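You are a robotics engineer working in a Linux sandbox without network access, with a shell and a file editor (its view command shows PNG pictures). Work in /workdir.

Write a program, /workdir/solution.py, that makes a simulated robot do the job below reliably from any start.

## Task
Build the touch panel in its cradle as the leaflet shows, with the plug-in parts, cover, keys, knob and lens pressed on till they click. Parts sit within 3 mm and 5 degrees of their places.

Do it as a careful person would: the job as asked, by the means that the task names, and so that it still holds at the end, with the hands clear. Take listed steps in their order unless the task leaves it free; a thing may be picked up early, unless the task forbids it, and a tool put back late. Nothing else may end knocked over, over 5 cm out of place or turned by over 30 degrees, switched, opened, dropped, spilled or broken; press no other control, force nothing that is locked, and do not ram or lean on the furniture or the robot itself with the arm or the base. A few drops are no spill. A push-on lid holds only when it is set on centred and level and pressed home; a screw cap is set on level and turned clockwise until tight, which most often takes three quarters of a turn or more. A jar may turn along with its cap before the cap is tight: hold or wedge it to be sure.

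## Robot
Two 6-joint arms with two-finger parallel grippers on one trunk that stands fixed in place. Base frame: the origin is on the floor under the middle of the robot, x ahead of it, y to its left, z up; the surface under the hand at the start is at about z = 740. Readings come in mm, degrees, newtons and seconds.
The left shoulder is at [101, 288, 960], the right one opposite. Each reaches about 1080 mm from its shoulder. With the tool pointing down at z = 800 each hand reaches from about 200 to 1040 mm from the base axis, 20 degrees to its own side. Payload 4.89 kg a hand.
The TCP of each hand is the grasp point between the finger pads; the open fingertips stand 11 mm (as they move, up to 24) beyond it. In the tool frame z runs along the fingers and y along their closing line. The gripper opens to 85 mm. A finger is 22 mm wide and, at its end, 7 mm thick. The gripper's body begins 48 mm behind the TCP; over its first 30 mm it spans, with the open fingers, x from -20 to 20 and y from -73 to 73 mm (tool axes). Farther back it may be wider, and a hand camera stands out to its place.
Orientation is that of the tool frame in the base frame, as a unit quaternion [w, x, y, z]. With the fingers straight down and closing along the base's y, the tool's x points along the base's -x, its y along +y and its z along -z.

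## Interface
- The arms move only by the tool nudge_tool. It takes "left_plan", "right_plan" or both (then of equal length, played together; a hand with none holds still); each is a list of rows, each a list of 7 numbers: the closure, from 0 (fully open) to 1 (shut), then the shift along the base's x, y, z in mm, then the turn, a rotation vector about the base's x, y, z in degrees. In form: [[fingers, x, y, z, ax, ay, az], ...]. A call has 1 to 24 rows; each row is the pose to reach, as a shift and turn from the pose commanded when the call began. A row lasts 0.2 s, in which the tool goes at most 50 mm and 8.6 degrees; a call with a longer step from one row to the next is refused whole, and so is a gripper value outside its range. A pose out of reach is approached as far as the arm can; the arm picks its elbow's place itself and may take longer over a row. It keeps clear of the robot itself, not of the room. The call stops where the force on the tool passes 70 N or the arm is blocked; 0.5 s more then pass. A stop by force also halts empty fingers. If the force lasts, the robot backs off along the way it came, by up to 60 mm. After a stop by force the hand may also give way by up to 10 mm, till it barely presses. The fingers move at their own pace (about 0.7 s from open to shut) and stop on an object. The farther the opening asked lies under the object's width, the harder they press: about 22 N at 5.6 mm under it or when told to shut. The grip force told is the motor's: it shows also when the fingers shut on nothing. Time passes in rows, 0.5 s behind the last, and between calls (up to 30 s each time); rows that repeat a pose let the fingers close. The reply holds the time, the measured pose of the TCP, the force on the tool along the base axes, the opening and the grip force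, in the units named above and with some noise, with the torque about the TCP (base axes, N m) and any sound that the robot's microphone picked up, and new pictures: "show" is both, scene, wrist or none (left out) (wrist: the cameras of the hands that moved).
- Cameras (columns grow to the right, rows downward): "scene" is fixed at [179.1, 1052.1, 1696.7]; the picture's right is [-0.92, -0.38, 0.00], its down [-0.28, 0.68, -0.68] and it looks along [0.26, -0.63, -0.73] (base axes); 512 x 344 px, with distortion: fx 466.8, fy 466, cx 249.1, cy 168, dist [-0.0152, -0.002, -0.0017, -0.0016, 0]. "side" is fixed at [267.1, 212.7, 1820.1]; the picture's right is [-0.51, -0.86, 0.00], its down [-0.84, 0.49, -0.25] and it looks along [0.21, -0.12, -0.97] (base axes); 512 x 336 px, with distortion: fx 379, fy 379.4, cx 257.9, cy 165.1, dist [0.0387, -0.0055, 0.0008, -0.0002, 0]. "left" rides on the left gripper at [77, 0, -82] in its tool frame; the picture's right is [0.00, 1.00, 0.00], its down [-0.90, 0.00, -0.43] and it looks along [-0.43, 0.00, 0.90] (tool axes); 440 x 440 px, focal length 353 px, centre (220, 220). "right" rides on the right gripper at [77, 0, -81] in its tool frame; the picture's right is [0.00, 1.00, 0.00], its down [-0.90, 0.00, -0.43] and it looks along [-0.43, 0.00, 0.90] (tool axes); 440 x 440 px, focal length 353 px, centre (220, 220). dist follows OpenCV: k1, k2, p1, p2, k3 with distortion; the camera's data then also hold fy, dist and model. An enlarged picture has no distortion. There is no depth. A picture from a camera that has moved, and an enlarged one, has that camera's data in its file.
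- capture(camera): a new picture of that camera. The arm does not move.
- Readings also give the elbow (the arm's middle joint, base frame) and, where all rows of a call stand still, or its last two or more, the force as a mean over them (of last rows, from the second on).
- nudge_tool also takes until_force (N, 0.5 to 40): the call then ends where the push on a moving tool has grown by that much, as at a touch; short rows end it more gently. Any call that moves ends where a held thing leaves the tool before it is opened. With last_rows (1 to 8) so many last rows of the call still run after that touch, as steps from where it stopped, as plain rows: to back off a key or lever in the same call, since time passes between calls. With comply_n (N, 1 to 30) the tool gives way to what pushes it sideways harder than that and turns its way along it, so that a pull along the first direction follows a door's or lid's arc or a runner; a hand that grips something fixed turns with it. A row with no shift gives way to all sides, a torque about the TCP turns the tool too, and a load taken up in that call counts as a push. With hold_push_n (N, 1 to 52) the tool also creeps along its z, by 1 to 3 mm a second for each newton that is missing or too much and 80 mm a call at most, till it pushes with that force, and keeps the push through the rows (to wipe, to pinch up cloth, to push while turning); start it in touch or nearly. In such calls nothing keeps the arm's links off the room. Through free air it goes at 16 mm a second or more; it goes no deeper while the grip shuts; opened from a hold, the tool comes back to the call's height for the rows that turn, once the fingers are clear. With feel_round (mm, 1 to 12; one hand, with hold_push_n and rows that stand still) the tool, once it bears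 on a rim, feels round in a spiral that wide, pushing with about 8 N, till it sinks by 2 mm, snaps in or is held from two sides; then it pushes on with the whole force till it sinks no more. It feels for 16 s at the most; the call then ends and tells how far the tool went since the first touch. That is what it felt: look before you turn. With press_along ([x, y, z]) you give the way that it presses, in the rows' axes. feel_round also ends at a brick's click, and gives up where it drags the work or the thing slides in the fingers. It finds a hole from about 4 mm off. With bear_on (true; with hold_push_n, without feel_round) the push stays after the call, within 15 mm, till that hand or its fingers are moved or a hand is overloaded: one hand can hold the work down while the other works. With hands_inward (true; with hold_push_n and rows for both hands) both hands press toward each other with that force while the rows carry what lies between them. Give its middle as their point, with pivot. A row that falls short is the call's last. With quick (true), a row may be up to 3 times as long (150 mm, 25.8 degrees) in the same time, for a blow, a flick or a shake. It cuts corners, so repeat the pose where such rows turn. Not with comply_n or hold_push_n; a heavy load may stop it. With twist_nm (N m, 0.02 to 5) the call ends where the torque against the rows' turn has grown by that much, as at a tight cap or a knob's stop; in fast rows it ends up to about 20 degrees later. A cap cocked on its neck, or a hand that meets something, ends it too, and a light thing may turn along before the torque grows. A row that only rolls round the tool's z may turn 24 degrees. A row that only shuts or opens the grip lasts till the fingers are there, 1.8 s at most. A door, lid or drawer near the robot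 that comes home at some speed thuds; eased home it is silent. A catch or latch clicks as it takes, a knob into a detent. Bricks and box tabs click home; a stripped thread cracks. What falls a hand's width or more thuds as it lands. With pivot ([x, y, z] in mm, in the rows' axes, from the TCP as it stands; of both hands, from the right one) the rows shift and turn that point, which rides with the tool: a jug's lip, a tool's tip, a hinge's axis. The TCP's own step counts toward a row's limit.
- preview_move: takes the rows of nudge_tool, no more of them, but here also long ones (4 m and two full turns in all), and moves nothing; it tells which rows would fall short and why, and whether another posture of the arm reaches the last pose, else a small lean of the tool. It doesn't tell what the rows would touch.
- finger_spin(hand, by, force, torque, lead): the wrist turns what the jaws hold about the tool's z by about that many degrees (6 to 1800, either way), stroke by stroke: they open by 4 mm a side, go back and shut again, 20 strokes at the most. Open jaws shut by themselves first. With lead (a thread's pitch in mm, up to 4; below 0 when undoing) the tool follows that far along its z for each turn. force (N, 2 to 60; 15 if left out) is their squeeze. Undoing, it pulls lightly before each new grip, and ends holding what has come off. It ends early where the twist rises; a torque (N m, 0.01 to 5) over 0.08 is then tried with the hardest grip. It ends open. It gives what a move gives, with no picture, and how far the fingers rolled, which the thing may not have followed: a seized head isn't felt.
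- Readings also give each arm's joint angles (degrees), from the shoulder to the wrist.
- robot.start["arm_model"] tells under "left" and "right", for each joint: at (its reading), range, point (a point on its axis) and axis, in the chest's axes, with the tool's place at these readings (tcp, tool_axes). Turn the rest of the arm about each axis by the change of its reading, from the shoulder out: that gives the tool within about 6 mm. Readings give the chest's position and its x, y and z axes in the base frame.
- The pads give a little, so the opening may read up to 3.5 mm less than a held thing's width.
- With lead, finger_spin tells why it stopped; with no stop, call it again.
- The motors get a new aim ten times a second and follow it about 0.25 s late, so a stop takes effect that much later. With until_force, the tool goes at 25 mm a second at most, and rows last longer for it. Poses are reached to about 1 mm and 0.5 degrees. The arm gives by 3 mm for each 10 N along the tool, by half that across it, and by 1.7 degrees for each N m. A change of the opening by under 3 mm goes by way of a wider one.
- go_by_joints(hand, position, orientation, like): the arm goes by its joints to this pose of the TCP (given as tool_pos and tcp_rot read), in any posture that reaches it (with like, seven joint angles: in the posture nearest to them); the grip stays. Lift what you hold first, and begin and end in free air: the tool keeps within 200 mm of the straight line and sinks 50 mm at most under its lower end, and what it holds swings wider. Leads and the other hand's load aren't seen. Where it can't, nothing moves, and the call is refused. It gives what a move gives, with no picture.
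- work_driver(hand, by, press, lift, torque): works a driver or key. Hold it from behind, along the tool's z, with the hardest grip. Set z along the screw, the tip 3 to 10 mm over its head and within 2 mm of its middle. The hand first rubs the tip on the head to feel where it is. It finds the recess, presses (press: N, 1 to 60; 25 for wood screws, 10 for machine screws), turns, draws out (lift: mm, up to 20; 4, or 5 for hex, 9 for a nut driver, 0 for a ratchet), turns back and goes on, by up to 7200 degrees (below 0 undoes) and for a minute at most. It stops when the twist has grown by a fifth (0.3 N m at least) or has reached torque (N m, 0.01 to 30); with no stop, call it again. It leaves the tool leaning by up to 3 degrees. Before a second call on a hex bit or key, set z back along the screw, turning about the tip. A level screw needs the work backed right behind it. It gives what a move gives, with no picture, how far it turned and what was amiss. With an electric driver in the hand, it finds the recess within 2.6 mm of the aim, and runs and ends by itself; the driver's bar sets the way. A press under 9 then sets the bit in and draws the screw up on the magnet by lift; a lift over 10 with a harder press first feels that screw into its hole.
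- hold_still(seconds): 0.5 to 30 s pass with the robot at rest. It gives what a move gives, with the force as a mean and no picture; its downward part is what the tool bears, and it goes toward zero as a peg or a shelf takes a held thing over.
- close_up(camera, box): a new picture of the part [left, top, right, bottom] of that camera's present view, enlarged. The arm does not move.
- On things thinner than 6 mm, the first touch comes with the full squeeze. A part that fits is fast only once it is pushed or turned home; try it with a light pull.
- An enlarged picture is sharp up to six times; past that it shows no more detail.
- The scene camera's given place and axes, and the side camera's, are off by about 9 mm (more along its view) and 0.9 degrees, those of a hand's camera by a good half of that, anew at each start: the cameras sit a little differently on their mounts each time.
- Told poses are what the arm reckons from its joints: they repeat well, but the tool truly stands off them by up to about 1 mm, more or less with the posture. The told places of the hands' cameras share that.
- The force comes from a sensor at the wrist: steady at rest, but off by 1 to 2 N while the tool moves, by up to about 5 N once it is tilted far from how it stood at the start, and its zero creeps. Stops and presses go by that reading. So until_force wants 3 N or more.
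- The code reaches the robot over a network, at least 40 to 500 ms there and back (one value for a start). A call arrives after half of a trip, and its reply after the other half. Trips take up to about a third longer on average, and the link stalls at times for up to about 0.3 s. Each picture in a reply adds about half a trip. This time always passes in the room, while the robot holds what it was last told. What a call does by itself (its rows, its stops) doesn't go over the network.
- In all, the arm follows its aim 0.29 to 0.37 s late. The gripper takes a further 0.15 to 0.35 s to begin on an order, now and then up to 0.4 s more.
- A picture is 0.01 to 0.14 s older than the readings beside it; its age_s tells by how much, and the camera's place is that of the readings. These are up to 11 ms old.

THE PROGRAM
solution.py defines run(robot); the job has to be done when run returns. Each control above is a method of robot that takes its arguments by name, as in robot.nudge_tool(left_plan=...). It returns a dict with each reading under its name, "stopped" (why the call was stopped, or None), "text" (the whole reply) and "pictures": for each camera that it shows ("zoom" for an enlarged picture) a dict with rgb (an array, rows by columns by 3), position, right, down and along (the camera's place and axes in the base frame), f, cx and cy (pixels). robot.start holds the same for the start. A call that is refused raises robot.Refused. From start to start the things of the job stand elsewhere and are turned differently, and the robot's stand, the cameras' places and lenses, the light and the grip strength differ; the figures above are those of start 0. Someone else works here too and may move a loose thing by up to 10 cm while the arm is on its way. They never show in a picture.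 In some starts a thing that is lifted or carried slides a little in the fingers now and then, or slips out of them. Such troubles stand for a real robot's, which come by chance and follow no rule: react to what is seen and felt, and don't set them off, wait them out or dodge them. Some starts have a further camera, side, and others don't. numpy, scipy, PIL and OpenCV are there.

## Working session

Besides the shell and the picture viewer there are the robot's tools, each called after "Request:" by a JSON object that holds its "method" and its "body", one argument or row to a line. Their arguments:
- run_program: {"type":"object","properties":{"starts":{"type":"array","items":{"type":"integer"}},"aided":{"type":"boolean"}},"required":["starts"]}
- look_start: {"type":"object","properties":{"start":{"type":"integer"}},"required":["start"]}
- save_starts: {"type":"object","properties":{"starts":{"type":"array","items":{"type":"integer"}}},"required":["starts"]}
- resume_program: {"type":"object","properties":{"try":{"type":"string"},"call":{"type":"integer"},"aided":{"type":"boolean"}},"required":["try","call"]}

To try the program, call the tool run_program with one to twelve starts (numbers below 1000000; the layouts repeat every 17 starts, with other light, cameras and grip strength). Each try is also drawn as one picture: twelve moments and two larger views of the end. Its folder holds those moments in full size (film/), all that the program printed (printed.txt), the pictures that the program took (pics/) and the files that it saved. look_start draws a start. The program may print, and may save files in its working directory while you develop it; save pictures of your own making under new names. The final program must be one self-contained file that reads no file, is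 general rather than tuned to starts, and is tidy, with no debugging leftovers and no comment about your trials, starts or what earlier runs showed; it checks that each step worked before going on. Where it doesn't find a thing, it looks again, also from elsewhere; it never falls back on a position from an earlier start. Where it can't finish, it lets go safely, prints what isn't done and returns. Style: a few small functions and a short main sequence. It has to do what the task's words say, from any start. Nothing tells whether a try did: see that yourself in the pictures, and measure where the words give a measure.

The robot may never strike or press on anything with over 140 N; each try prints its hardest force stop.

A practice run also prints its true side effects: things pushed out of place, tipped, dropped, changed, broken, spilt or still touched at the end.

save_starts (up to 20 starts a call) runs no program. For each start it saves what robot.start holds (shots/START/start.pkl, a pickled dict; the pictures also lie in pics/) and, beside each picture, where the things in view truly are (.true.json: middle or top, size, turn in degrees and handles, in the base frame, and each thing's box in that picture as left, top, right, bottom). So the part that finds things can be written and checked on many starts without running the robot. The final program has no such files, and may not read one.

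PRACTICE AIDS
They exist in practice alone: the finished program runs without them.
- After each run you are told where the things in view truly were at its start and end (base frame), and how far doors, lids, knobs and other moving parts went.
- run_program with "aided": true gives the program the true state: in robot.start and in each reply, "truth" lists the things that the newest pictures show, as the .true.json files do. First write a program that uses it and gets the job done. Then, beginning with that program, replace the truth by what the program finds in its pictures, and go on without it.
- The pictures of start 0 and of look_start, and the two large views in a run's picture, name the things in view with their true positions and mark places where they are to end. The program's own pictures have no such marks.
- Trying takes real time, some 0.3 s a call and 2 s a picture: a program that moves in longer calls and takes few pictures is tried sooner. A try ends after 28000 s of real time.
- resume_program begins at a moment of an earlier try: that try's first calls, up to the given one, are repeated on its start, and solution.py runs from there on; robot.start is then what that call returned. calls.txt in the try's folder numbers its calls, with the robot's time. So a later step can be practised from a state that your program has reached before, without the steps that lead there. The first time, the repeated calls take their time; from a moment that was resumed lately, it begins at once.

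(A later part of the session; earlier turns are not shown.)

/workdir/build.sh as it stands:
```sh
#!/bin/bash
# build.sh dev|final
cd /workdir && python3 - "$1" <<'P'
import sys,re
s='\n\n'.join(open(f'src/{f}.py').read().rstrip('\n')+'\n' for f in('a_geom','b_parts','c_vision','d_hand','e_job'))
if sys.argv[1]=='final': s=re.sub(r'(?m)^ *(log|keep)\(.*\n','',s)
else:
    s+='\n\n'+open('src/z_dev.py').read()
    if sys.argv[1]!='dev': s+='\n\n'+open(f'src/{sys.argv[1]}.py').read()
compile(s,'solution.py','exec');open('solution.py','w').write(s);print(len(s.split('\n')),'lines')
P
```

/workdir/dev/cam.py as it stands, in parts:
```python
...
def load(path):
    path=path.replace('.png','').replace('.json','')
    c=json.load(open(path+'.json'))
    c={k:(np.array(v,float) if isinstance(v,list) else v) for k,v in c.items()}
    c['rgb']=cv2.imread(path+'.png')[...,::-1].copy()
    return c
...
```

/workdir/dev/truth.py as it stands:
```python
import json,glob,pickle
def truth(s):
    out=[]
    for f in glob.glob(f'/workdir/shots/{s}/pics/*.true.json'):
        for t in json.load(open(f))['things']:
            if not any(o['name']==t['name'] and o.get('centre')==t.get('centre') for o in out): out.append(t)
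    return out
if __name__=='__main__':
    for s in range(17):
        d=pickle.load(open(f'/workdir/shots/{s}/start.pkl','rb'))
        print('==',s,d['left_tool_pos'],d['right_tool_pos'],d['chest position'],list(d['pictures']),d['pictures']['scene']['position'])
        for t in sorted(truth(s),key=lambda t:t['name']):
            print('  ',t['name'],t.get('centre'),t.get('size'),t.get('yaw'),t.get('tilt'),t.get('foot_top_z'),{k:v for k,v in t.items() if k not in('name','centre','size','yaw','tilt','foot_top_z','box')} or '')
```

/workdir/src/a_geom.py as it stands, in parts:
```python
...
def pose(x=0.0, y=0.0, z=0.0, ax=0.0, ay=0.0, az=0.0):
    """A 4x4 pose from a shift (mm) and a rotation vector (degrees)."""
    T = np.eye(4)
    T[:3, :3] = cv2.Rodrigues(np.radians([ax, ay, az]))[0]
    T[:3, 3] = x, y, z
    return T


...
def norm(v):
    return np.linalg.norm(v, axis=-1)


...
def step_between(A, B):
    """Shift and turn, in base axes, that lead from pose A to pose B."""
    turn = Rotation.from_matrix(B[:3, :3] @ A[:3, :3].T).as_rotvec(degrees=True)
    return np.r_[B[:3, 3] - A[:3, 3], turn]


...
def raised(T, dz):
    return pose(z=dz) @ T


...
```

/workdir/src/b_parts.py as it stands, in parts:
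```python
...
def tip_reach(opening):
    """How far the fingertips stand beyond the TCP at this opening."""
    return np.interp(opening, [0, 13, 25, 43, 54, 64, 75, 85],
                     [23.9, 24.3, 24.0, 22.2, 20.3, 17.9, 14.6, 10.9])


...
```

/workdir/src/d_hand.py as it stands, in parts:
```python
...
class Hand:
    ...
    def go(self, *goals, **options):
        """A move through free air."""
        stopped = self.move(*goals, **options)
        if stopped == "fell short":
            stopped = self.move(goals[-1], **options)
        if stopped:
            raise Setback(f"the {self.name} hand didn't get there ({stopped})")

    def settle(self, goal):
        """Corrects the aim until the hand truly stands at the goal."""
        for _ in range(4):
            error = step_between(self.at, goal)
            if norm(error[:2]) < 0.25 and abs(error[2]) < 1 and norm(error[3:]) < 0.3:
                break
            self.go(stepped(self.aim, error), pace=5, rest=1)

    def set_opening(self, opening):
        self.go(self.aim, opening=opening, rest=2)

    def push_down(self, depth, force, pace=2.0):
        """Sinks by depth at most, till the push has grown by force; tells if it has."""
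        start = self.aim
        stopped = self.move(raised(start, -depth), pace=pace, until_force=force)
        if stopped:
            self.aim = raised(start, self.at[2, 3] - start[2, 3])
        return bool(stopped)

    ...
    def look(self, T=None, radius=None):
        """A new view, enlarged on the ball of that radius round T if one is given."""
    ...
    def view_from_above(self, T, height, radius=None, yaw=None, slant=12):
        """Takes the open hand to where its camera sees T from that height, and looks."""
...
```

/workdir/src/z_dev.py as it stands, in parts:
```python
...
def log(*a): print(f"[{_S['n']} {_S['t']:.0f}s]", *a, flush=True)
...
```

```bash
cd /workdir && cat > /tmp/r.py <<'E'
import sys,pickle; sys.path.insert(0,'dev')
from truth import truth
import numpy as np
for s in range(17):
    t=truth(s); st=pickle.load(open(f'shots/{s}/start.pkl','rb'))
    B={n[0]:(np.array(st["arm_model"][n]["point"][0]) @ np.array(st["chest axes"])+st["chest position"])[:2] for n in('left','right')}
    c=[x for x in t if 'cradle' in x['name']]
    if not c: print(s,'nocradle',{x['name'] for x in t}); continue
    c=c[0];p=np.array(c['centre'][:2])
    far={k:max(np.linalg.norm(p+np.array(d)-b) for d in[(42,72),(42,-72)]) for k,b in B.items()}
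    only=[(x['name'],x['centre'][:2],k) for x in t for k,b in B.items() if np.linalg.norm(np.array(x['centre'][:2])-b)>860 and k=='l']
    near=min((np.linalg.norm(np.array(x['centre'][:2])-b),k) for x in t for k,b in B.items())
    print(s,B['l'].round(),B['r'].round(),p,c['yaw'],{k:round(np.linalg.norm(p-b)) for k,b in B.items()},{k:round(v) for k,v in far.items()},only,round(near[0]))
E
python3 /tmp/r.py | cut -c1-400
```

```text
0 nocradle {'yellow key cap', 'circuit board', 'back shell', 'display carrier', 'cover glass', 'display module', 'relay', 'terminal block', 'buzzer', 'green key cap', 'front cover', 'spacer'}
1 nocradle {'yellow key cap', 'circuit board', 'back shell', 'display carrier', 'cover glass', 'display module', 'relay', 'terminal block', 'buzzer', 'green key cap', 'front cover', 'spacer'}
2 nocradle {'yellow key cap', 'circuit board', 'back shell', 'display carrier', 'cover glass', 'display module', 'relay', 'terminal block', 'buzzer', 'green key cap', 'front cover', 'spacer'}
3 nocradle {'yellow key cap', 'circuit board', 'back shell', 'display carrier', 'cover glass', 'display module', 'relay', 'terminal block', 'buzzer', 'green key cap', 'front cover', 'spacer'}
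4 nocradle {'yellow key cap', 'circuit board', 'back shell', 'display carrier', 'cover glass', 'display module', 'relay', 'terminal block', 'buzzer', 'green key cap', 'front cover', 'spacer'}
5 nocradle {'yellow key cap', 'circuit board', 'back shell', 'display carrier', 'cover glass', 'display module', 'relay', 'terminal block', 'buzzer', 'green key cap', 'front cover', 'spacer'}
6 nocradle {'yellow key cap', 'circuit board', 'back shell', 'display carrier', 'cover glass', 'display module', 'relay', 'terminal block', 'buzzer', 'green key cap', 'front cover', 'spacer'}
7 nocradle {'yellow key cap', 'circuit board', 'back shell', 'display carrier', 'cover glass', 'display module', 'relay', 'terminal block', 'buzzer', 'green key cap', 'front cover', 'spacer'}
8 nocradle {'yellow key cap', 'circuit board', 'back shell', 'display carrier', 'cover glass', 'display module', 'relay', 'terminal block', 'buzzer', 'green key cap', 'front cover', 'spacer'}
9 nocradle {'yellow key cap', 'circuit board', 'back shell', 'display carrier', 'cover glass', 'display module', 'relay', 'terminal block', 'buzzer', 'green key cap', 'front cover', 'spacer'}
10 nocradle {'yellow key cap', 'circuit board', 'back shell', 'display carrier', 'cover glass', 'display module', 'relay', 'terminal block', 'buzzer', 'green key cap', 'front cover', 'spacer'}
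11 nocradle {'yellow key cap', 'circuit board', 'back shell', 'display carrier', 'cover glass', 'display module', 'relay', 'terminal block', 'buzzer', 'green key cap', 'front cover', 'spacer'}
12 nocradle {'yellow key cap', 'circuit board', 'back shell', 'display carrier', 'cover glass', 'display module', 'relay', 'terminal block', 'buzzer', 'green key cap', 'front cover', 'spacer'}
13 nocradle {'yellow key cap', 'circuit board', 'back shell', 'display carrier', 'cover glass', 'display module', 'relay', 'terminal block', 'buzzer', 'green key cap', 'front cover', 'spacer'}
14 nocradle {'yellow key cap', 'circuit board', 'back shell', 'display carrier', 'cover glass', 'display module', 'relay', 'terminal block', 'buzzer', 'green key cap', 'front cover', 'spacer'}
15 nocradle {'yellow key cap', 'circuit board', 'back shell', 'display carrier', 'cover glass', 'display module', 'relay', 'terminal block', 'buzzer', 'green key cap', 'front cover', 'spacer'}
16 nocradle {'yellow key cap', 'circuit board', 'back shell', 'display carrier', 'cover glass', 'display module', 'relay', 'terminal block', 'buzzer', 'green key cap', 'front cover', 'spacer'}
```

```bash
cd /workdir && cat > /tmp/r.py <<'E'
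import sys,pickle; sys.path.insert(0,'dev')
from truth import truth
import numpy as np
for s in range(17):
    t=truth(s); st=pickle.load(open(f'shots/{s}/start.pkl','rb'))
    B={n[0]:(np.array(st["arm_model"][n]["point"][0]) @ np.array(st["chest axes"])+st["chest position"])[:2] for n in('left','right')}
    only=[(x['name'][:8],[int(a) for a in x['centre'][:2]]) for x in t for k,b in B.items() if np.linalg.norm(np.array(x['centre'][:2])-b)>860 and k=='l']
    near=min((np.linalg.norm(np.array(x['centre'][:2])-b),k) for x in t for k,b in B.items())
    P=np.array([x['centre'][:2] for x in t])
    print(s,B['l'].round(),B['r'].round(),P.min(0),P.max(0),only,round(near[0]))
E
python3 /tmp/r.py | cut -c1-400
```

```text
0 [ 60. 420.] [  60. -420.] [ 333. -329.] [673. 490.] [('cover gl', [565, -329])] 273
1 [ 60. 420.] [  60. -420.] [ 409. -438.] [726. 405.] [('display ', [431, -438]), ('cover gl', [726, -398]), ('front co', [689, -222])] 371
2 [ 60. 420.] [  60. -420.] [ 441. -348.] [787. 447.] [('cover gl', [689, -348]), ('terminal', [774, -60]), ('front co', [731, -209])] 419
3 [ 60. 420.] [  60. -420.] [ 278. -451.] [687. 447.] [('cover gl', [478, -437]), ('green ke', [687, -451])] 271
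4 [ 60. 420.] [  60. -420.] [ 213. -308.] [622. 475.] [('cover gl', [546, -308])] 335
5 [ 60. 420.] [  60. -420.] [ 474. -387.] [846. 444.] [('spacer', [668, -311]), ('cover gl', [745, -387]), ('front co', [846, -250])] 454
6 [ 60. 420.] [  60. -420.] [ 392. -379.] [731. 452.] [('cover gl', [605, -379]), ('green ke', [513, -322])] 361
7 [ 60. 420.] [  60. -420.] [ 344. -308.] [704. 530.] [('cover gl', [612, -308])] 321
8 [ 60. 420.] [  60. -420.] [ 370. -255.] [762. 598.] [] 389
9 [ 60. 420.] [  60. -420.] [ 393. -318.] [715. 553.] [('cover gl', [715, -280]), ('green ke', [552, -318])] 341
10 [ 60. 420.] [  60. -420.] [ 328. -201.] [719. 627.] [] 286
11 [ 60. 420.] [  60. -420.] [ 346. -433.] [666. 459.] [('cover gl', [636, -371]), ('green ke', [462, -433])] 346
12 [ 60. 420.] [  60. -420.] [ 239. -346.] [601. 450.] [('cover gl', [529, -346])] 216
13 [ 60. 420.] [  60. -420.] [ 436. -313.] [786. 508.] [('spacer', [594, -313]), ('cover gl', [772, -303]), ('front co', [786, -126])] 455
14 [ 60. 420.] [  60. -420.] [ 442. -353.] [806. 531.] [('display ', [528, -353]), ('cover gl', [780, -270])] 391
15 [ 60. 420.] [  60. -420.] [ 364. -315.] [707. 581.] [('cover gl', [677, -284])] 337
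16 [ 60. 420.] [  60. -420.] [ 406. -246.] [757. 550.] [('cover gl', [717, -246])] 353
```

```bash
cd /workdir && tail -3 runs/007_start7/calls.txt | cut -c1-200; cat > src/x_pop.py <<'E'
def _run(robot):
    for k in ('arm_model','chest axes','chest position','pictures'): log(k, k in robot.start)
    robot.start.setdefault('arm_model', {'left': {'point': [[60, 420, 0]]}})
    robot.start.setdefault('pictures', {})
    r = robot.hold_still(seconds=0.5); robot.start.update({k: v for k, v in r.items() if k != 'pictures'})
    hand = Hand(robot, 'left')
    cover = pose(559.6, 101.3, 758.4, az=-89.8)
    def press(x, y, top, forces, yaw=0):
        T = cover @ pose(x, y, top + 24, az=yaw)
        hand.go(raised(T, 40), raised(T, 6), opening=0, rest=2)
        for f in forces:
            hand.push_down(20, f, 1.0)
            log('press', x, y, f, step_between(T, hand.at).round(2))
        hand.go(raised(T, 40))
    press(64, -9, 42.4, (4, 8), 90)
    press(-72, 0, 42.4, (4, 8), 90)
    press(0, -17, 42.4, (4, 8, 12))
    press(64, 14, 60.8, (4, 8, 12, 16))
    for x in (36, -54):
        press(x, -33, 53.4, (4, 8, 12, 16, 20, 25, 8))
    press(0, -17, 42.4, (4, 8, 12, 20, 30, 8))
    hand.view_from_above(cover @ pose(z=40), 250)
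E
./build.sh x_pop
```

```text
641 1145.0 s preview_move
642 1147.4 s nudge_tool
643 1147.7 s close_up
1013 lines
```

Request:
{"method": "resume_program", "body": {
  "try": "007_start7",
  "call": 642
}}

```text
start 7: the program ran to its end; ended at 1254 s after 50 calls; force stops 0; side effects: none; picture: runs/008_start7/film.png
truly, at the start (base frame, mm): back shell middle [615.0, 361.0, 761.0], turned -93.0 degrees; circuit board middle [474.0, 373.0, 747.0], turned 84.0 degrees; spacer middle [392.0, 80.0, 751.0], turned 139.0 degrees; spacer middle [683.0, 160.0, 751.0], turned -88.0 degrees; spacer middle [450.0, -244.0, 751.0], turned -100.0 degrees; spacer middle [704.0, -56.0, 751.0], turned -129.0 degrees; display carrier middle [476.0, -132.0, 746.0], turned -87.0 degrees; display module middle [591.0, 505.0, 751.0], turned 1.0 degrees; cover glass middle [612.0, -308.0, 749.0], turned -1.0 degrees; relay middle [443.0, 530.0, 748.0], turned 165.0 degrees; relay middle [582.0, 236.0, 748.0], turned -9.0 degrees; terminal block middle [344.0, 272.0, 748.0], turned 114.0 degrees; buzzer middle [681.0, 114.0, 747.0], turned -33.0 degrees; front cover middle [620.0, -135.0, 768.0], turned -90.0 degrees; green key cap middle [390.0, -6.0, 748.0], turned -31.0 degrees; yellow key cap middle [545.0, -18.0, 748.0], turned -83.0 degrees
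truly, at the end (base frame, mm): back shell middle [560.0, 100.0, 771.0], turned -90.0 degrees; circuit board middle [561.0, 99.0, 767.0], turned -90.0 degrees; spacer middle [519.0, 172.0, 773.0], turned 168.0 degrees; spacer middle [603.0, 28.0, 773.0], turned -89.0 degrees; spacer middle [603.0, 172.0, 773.0], turned -159.0 degrees; spacer middle [519.0, 28.0, 773.0], turned -127.0 degrees; display carrier middle [560.0, 99.0, 790.0], turned -90.0 degrees; display module middle [574.0, 111.0, 790.0], turned -90.0 degrees; cover glass middle [574.0, 111.0, 795.0], turned 90.0 degrees; relay middle [542.0, 143.0, 770.0], turned 91.0 degrees; relay middle [580.0, 143.0, 770.0], turned -89.0 degrees; terminal block middle [542.0, 53.0, 770.0], turned 91.0 degrees; buzzer middle [580.0, 53.0, 769.0], turned -33.0 degrees; front cover middle [561.0, 99.0, 786.0], turned -90.0 degrees; green key cap middle [528.0, 153.0, 804.0], turned -90.0 degrees; yellow key cap middle [528.0, 123.0, 804.0], turned -90.0 degrees
] press 0 -17 4 [-0.2   0.16  5.    0.16 -0.16 -0.28]
[42 1239s] press 0 -17 8 [-0.2   0.16  5.    0.16 -0.16 -0.28]
[43 1241s] press 0 -17 12 [-0.1   0.16  5.    0.16 -0.16 -0.28]
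[44 1244s] press 0 -17 20 [-0.1   0.16  5.    0.16 -0.16 -0.28]
[45 1248s] press 0 -17 30 [ 0.1   0.16  5.   -0.   -0.   -0.36]
[46 1250s] press 0 -17 8 [ 0.1   0.16  5.    0.   -0.16 -0.36]
[50 1253s] real 187 cpu 1
                                                                                                                                                                                                                                                                                                                                                                                                                                                                                                                                                                                                                                                                                                                                                                                                                                                                                                                                                                                                                                                                                                                                                                                                                                                                                                                                                                                                                                                                                                                                                                                                                                                                                                                                                                                                                                                                                                                                                                                                                                                                                                                                                                                    .
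```

```bash
cd /workdir; cut -c1-150 runs/008_start7/printed.txt; ls runs/008_start7/pics | tail -4
```

```text
[0 0s] arm_model True
[0 0s] chest axes True
[0 0s] chest position True
[0 0s] pictures True
[4 1156s]    >> heard: snap
[4 1156s] press 64 -9 4 [-0.42  0.93 -0.2   0.11 -0.11 -0.31]
[5 1158s] press 64 -9 8 [-0.02  0.73 -0.2   0.11 -0.11 -0.31]
[8 1163s] press -72 0 4 [ 0.35  1.2   5.    0.11 -0.11 -0.2 ]
[9 1165s] press -72 0 8 [ 0.55  1.2   4.8   0.11 -0.11 -0.2 ]
[12 1172s] press 0 -17 4 [-0.3  -0.14  5.    0.16 -0.16 -0.28]
[13 1174s] press 0 -17 8 [-0.2  -0.14  5.    0.16 -0.16 -0.28]
[14 1176s] press 0 -17 12 [-0.2  -0.14  5.    0.16 -0.16 -0.28]
[17 1182s] press 64 14 4 [ 0.08  0.65 -0.5   0.16 -0.16 -0.28]
[18 1184s] press 64 14 8 [ 0.08  0.65 -0.5   0.16 -0.16 -0.28]
[19 1187s]    >> heard: pop
[19 1187s] press 64 14 12 [ 0.08  0.55 -0.6   0.16 -0.16 -0.28]
[20 1190s] press 64 14 16 [ 0.18  0.55 -0.6   0.16 -0.16 -0.28]
[23 1195s] press 36 -33 4 [-0.13  0.11 -0.2   0.16 -0.16 -0.28]
[24 1197s] press 36 -33 8 [-0.13  0.11 -0.2   0.16 -0.16 -0.28]
[25 1200s] press 36 -33 12 [-0.13  0.11 -0.2   0.16 -0.16 -0.28]
[26 1202s] press 36 -33 16 [-0.13  0.11 -0.3   0.16 -0.16 -0.28]
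[27 1205s] press 36 -33 20 [-0.13  0.01 -0.3   0.16 -0.16 -0.28]
[28 1209s] press 36 -33 25 [-0.03  0.01 -0.3   0.16 -0.16 -0.28]
[29 1210s] press 36 -33 8 [-0.13  0.01 -0.2   0.16 -0.32 -0.28]
[32 1217s] press -54 -33 4 [-0.11  0.02 -0.2   0.16 -0.16 -0.28]
[33 1219s] press -54 -33 8 [-0.11  0.02 -0.2   0.16 -0.16 -0.28]
[34 1221s] press -54 -33 12 [-0.11  0.02 -0.3   0.16 -0.16 -0.28]
[35 1224s] press -54 -33 16 [-0.01  0.02 -0.3   0.16 -0.16 -0.28]
[36 1226s] press -54 -33 20 [-0.01  0.02 -0.3   0.16 -0.16 -0.28]
[37 1230s] press -54 -33 25 [ 0.09  0.02 -0.3   0.16 -0.16 -0.28]
[38 1232s] press -54 -33 8 [ 0.09  0.02 -0.3   0.16 -0.16 -0.28]
[41 1237s] press 0 -17 4 [-0.2   0.16  5.    0.16 -0.16 -0.28]
[42 1239s] press 0 -17 8 [-0.2   0.16  5.    0.16 -0.16 -0.28]
[43 1241s] press 0 -17 12 [-0.1   0.16  5.    0.16 -0.16 -0.28]
[44 1244s] press 0 -17 20 [-0.1   0.16  5.    0.16 -0.16 -0.28]
[45 1248s] press 0 -17 30 [ 0.1   0.16  5.   -0.   -0.   -0.36]
[46 1250s] press 0 -17 8 [ 0.1   0.16  5.    0.   -0.16 -0.36]
[50 1253s] real 187 cpu 1
                                                                                                                                                      
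705_left.json
705_left.png
754_left.json
754_left.png
```

```bash
cd /workdir && cat > src/x_pop.py <<'E'
def _run(robot):
    hand = Hand(robot, 'left')
    cover = pose(559.6, 101.3, 758.4, az=-89.8)
    def force(): return robot.hold_still(seconds=1)['left_force']
    def pull(name, x, y, tips, width, yaw=0):
        T = cover @ pose(x, y, tips + tip_reach(width), az=yaw)
        hand.go(raised(T, 40), raised(T, 12), opening=width + 8, rest=2)
        hand.settle(raised(T, 12))
        hand.push_down(12, 4, 2)
        f0 = force()
        hand.set_opening(width - 12)
        log(name, 'gripped', hand.opening, f0, force()); hand.look()
        for dz in (2, 5, 9):
            hand.go(raised(T, dz), pace=1)
            log(name, dz, force())
        hand.look()
        hand.push_down(12, 3, 0.5)
        log(name, 'down', step_between(T, hand.at).round(2))
        hand.push_down(6, 6, 0.5)
        log(name, 'down', step_between(T, hand.at).round(2))
        hand.set_opening(width + 6)
        hand.go(raised(T, 40))
    pull('knob', 64, 14, 49, 24.4)
    pull('cover', 0, 42, 44, 4)
    pull('red', 36, -33, 44.5, 16)
    pull('green', -54, -33, 44.5, 16)
E
./build.sh x_pop
```

```text
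1017 lines
```

Request:
{"method": "resume_program", "body": {
  "try": "007_start7",
  "call": 642
}}

```text
start 7: the program ran to its end; ended at 1302 s after 85 calls; force stops 0; side effects: none; picture: runs/009_start7/film.png
truly, at the start (base frame, mm): back shell middle [615.0, 361.0, 761.0], turned -93.0 degrees; circuit board middle [474.0, 373.0, 747.0], turned 84.0 degrees; spacer middle [392.0, 80.0, 751.0], turned 139.0 degrees; spacer middle [683.0, 160.0, 751.0], turned -88.0 degrees; spacer middle [450.0, -244.0, 751.0], turned -100.0 degrees; spacer middle [704.0, -56.0, 751.0], turned -129.0 degrees; display carrier middle [476.0, -132.0, 746.0], turned -87.0 degrees; display module middle [591.0, 505.0, 751.0], turned 1.0 degrees; cover glass middle [612.0, -308.0, 749.0], turned -1.0 degrees; relay middle [443.0, 530.0, 748.0], turned 165.0 degrees; relay middle [582.0, 236.0, 748.0], turned -9.0 degrees; terminal block middle [344.0, 272.0, 748.0], turned 114.0 degrees; buzzer middle [681.0, 114.0, 747.0], turned -33.0 degrees; front cover middle [620.0, -135.0, 768.0], turned -90.0 degrees; green key cap middle [390.0, -6.0, 748.0], turned -31.0 degrees; yellow key cap middle [545.0, -18.0, 748.0], turned -83.0 degrees
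truly, at the end (base frame, mm): back shell middle [560.0, 100.0, 771.0], turned -90.0 degrees; display carrier middle [559.0, 100.0, 790.0], turned -90.0 degrees; display module middle [573.0, 112.0, 790.0], turned -90.0 degrees; cover glass middle [573.0, 112.0, 795.0], turned 91.0 degrees; front cover middle [560.0, 100.0, 786.0], turned -90.0 degrees; green key cap middle [526.0, 154.0, 804.0], turned -90.0 degrees; yellow key cap middle [527.0, 124.0, 804.0], turned -90.0 degrees; blue key cap middle [527.0, 94.0, 804.0], turned 90.0 degrees; red key cap middle [527.0, 64.0, 804.0], turned -90.0 degrees; rotary knob middle [574.0, 36.0, 811.0], turned -155.0 degrees; lamp lens middle [527.0, 36.0, 805.0], turned -111.0 degrees; touch panel leaflet middle [858.0, 209.0, 873.0], turned -98.0 degrees
  0.   -0.16 -0.04]
[73 1279s] green gripped 15.8 [-0.8, 0.4, 0.5] [0.1, 0.8, -0.4]
[75 1281s]    >> heard: pop
[76 1283s] green 2 [-0.2, 0.4, -0.7]
[78 1286s] green 5 [-0.1, 0.0, -0.9]
[80 1290s] green 9 [-0.4, 0.0, -0.7]
[82 1296s]    >> heard: snap
[82 1296s] green down [-0.01  0.32 -0.02  0.   -0.16 -0.04]
[83 1299s] green down [ 0.09  0.22 -0.02  0.   -0.16 -0.04]
[85 1302s] real 284 cpu 1
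                                                                                                                                                                                                                                                                                                                                                                                                                                                                                                                                                                                                                                                                                                                                                                                                                                                                                                                                                                                                                                                                                                                                                                                                                                                                                                                                                                                                                                                                                                                                                                                                                                                                                                                                                                                                                                                                                                                                                                                                                                                                                                                                                                                    .
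```

```bash
cd /workdir; cut -c1-150 runs/009_start7/printed.txt | head -60
```

```text
[10 1164s] knob gripped 23.8 [-0.3, -0.2, -0.5] [-0.6, -0.1, 0.1]
[13 1168s] knob 2 [-0.5, 0.0, -1.6]
[15 1171s] knob 5 [-0.5, -0.1, -2.2]
[17 1175s] knob 9 [-0.4, 2.7, -3.4]
[19 1180s] knob down [-0.12 -0.75  0.99 -0.08  0.08 -0.04]
[20 1183s] knob down [ 0.18 -0.45  0.49 -0.08  0.08  0.12]
[31 1202s] cover gripped 4.0 [-0.1, -0.3, -0.8] [-0.5, -0.2, -0.5]
[34 1205s] cover 2 [-0.9, -0.4, -2.0]
[36 1209s] cover 5 [0.0, 0.4, -2.0]
[38 1213s] cover 9 [0.1, -0.2, -2.3]
[40 1218s]    >> heard: snap
[40 1218s] cover down [-0.1  -0.05 -0.52 -0.08  0.08  0.12]
[41 1221s] cover down [ 0.   -0.15 -0.52 -0.08  0.08  0.12]
[52 1240s] red gripped 15.8 [-0.6, 0.0, -0.3] [0.7, -0.1, -0.2]
[54 1242s]    >> heard: pop
[55 1244s] red 2 [-0.5, 0.4, -0.8]
[57 1248s] red 5 [-0.7, 0.2, -0.7]
[59 1251s] red 9 [-0.1, 0.1, -1.3]
[61 1256s] red down [-0.03  0.11  2.98  0.   -0.16 -0.04]
[62 1260s]    >> heard: snap
[62 1260s] red down [-0.13  0.11 -0.62  0.   -0.16 -0.04]
[73 1279s] green gripped 15.8 [-0.8, 0.4, 0.5] [0.1, 0.8, -0.4]
[75 1281s]    >> heard: pop
[76 1283s] green 2 [-0.2, 0.4, -0.7]
[78 1286s] green 5 [-0.1, 0.0, -0.9]
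[80 1290s] green 9 [-0.4, 0.0, -0.7]
[82 1296s]    >> heard: snap
[82 1296s] green down [-0.01  0.32 -0.02  0.   -0.16 -0.04]
[83 1299s] green down [ 0.09  0.22 -0.02  0.   -0.16 -0.04]
[85 1302s] real 284 cpu 1
                                                                                                                                                      
```

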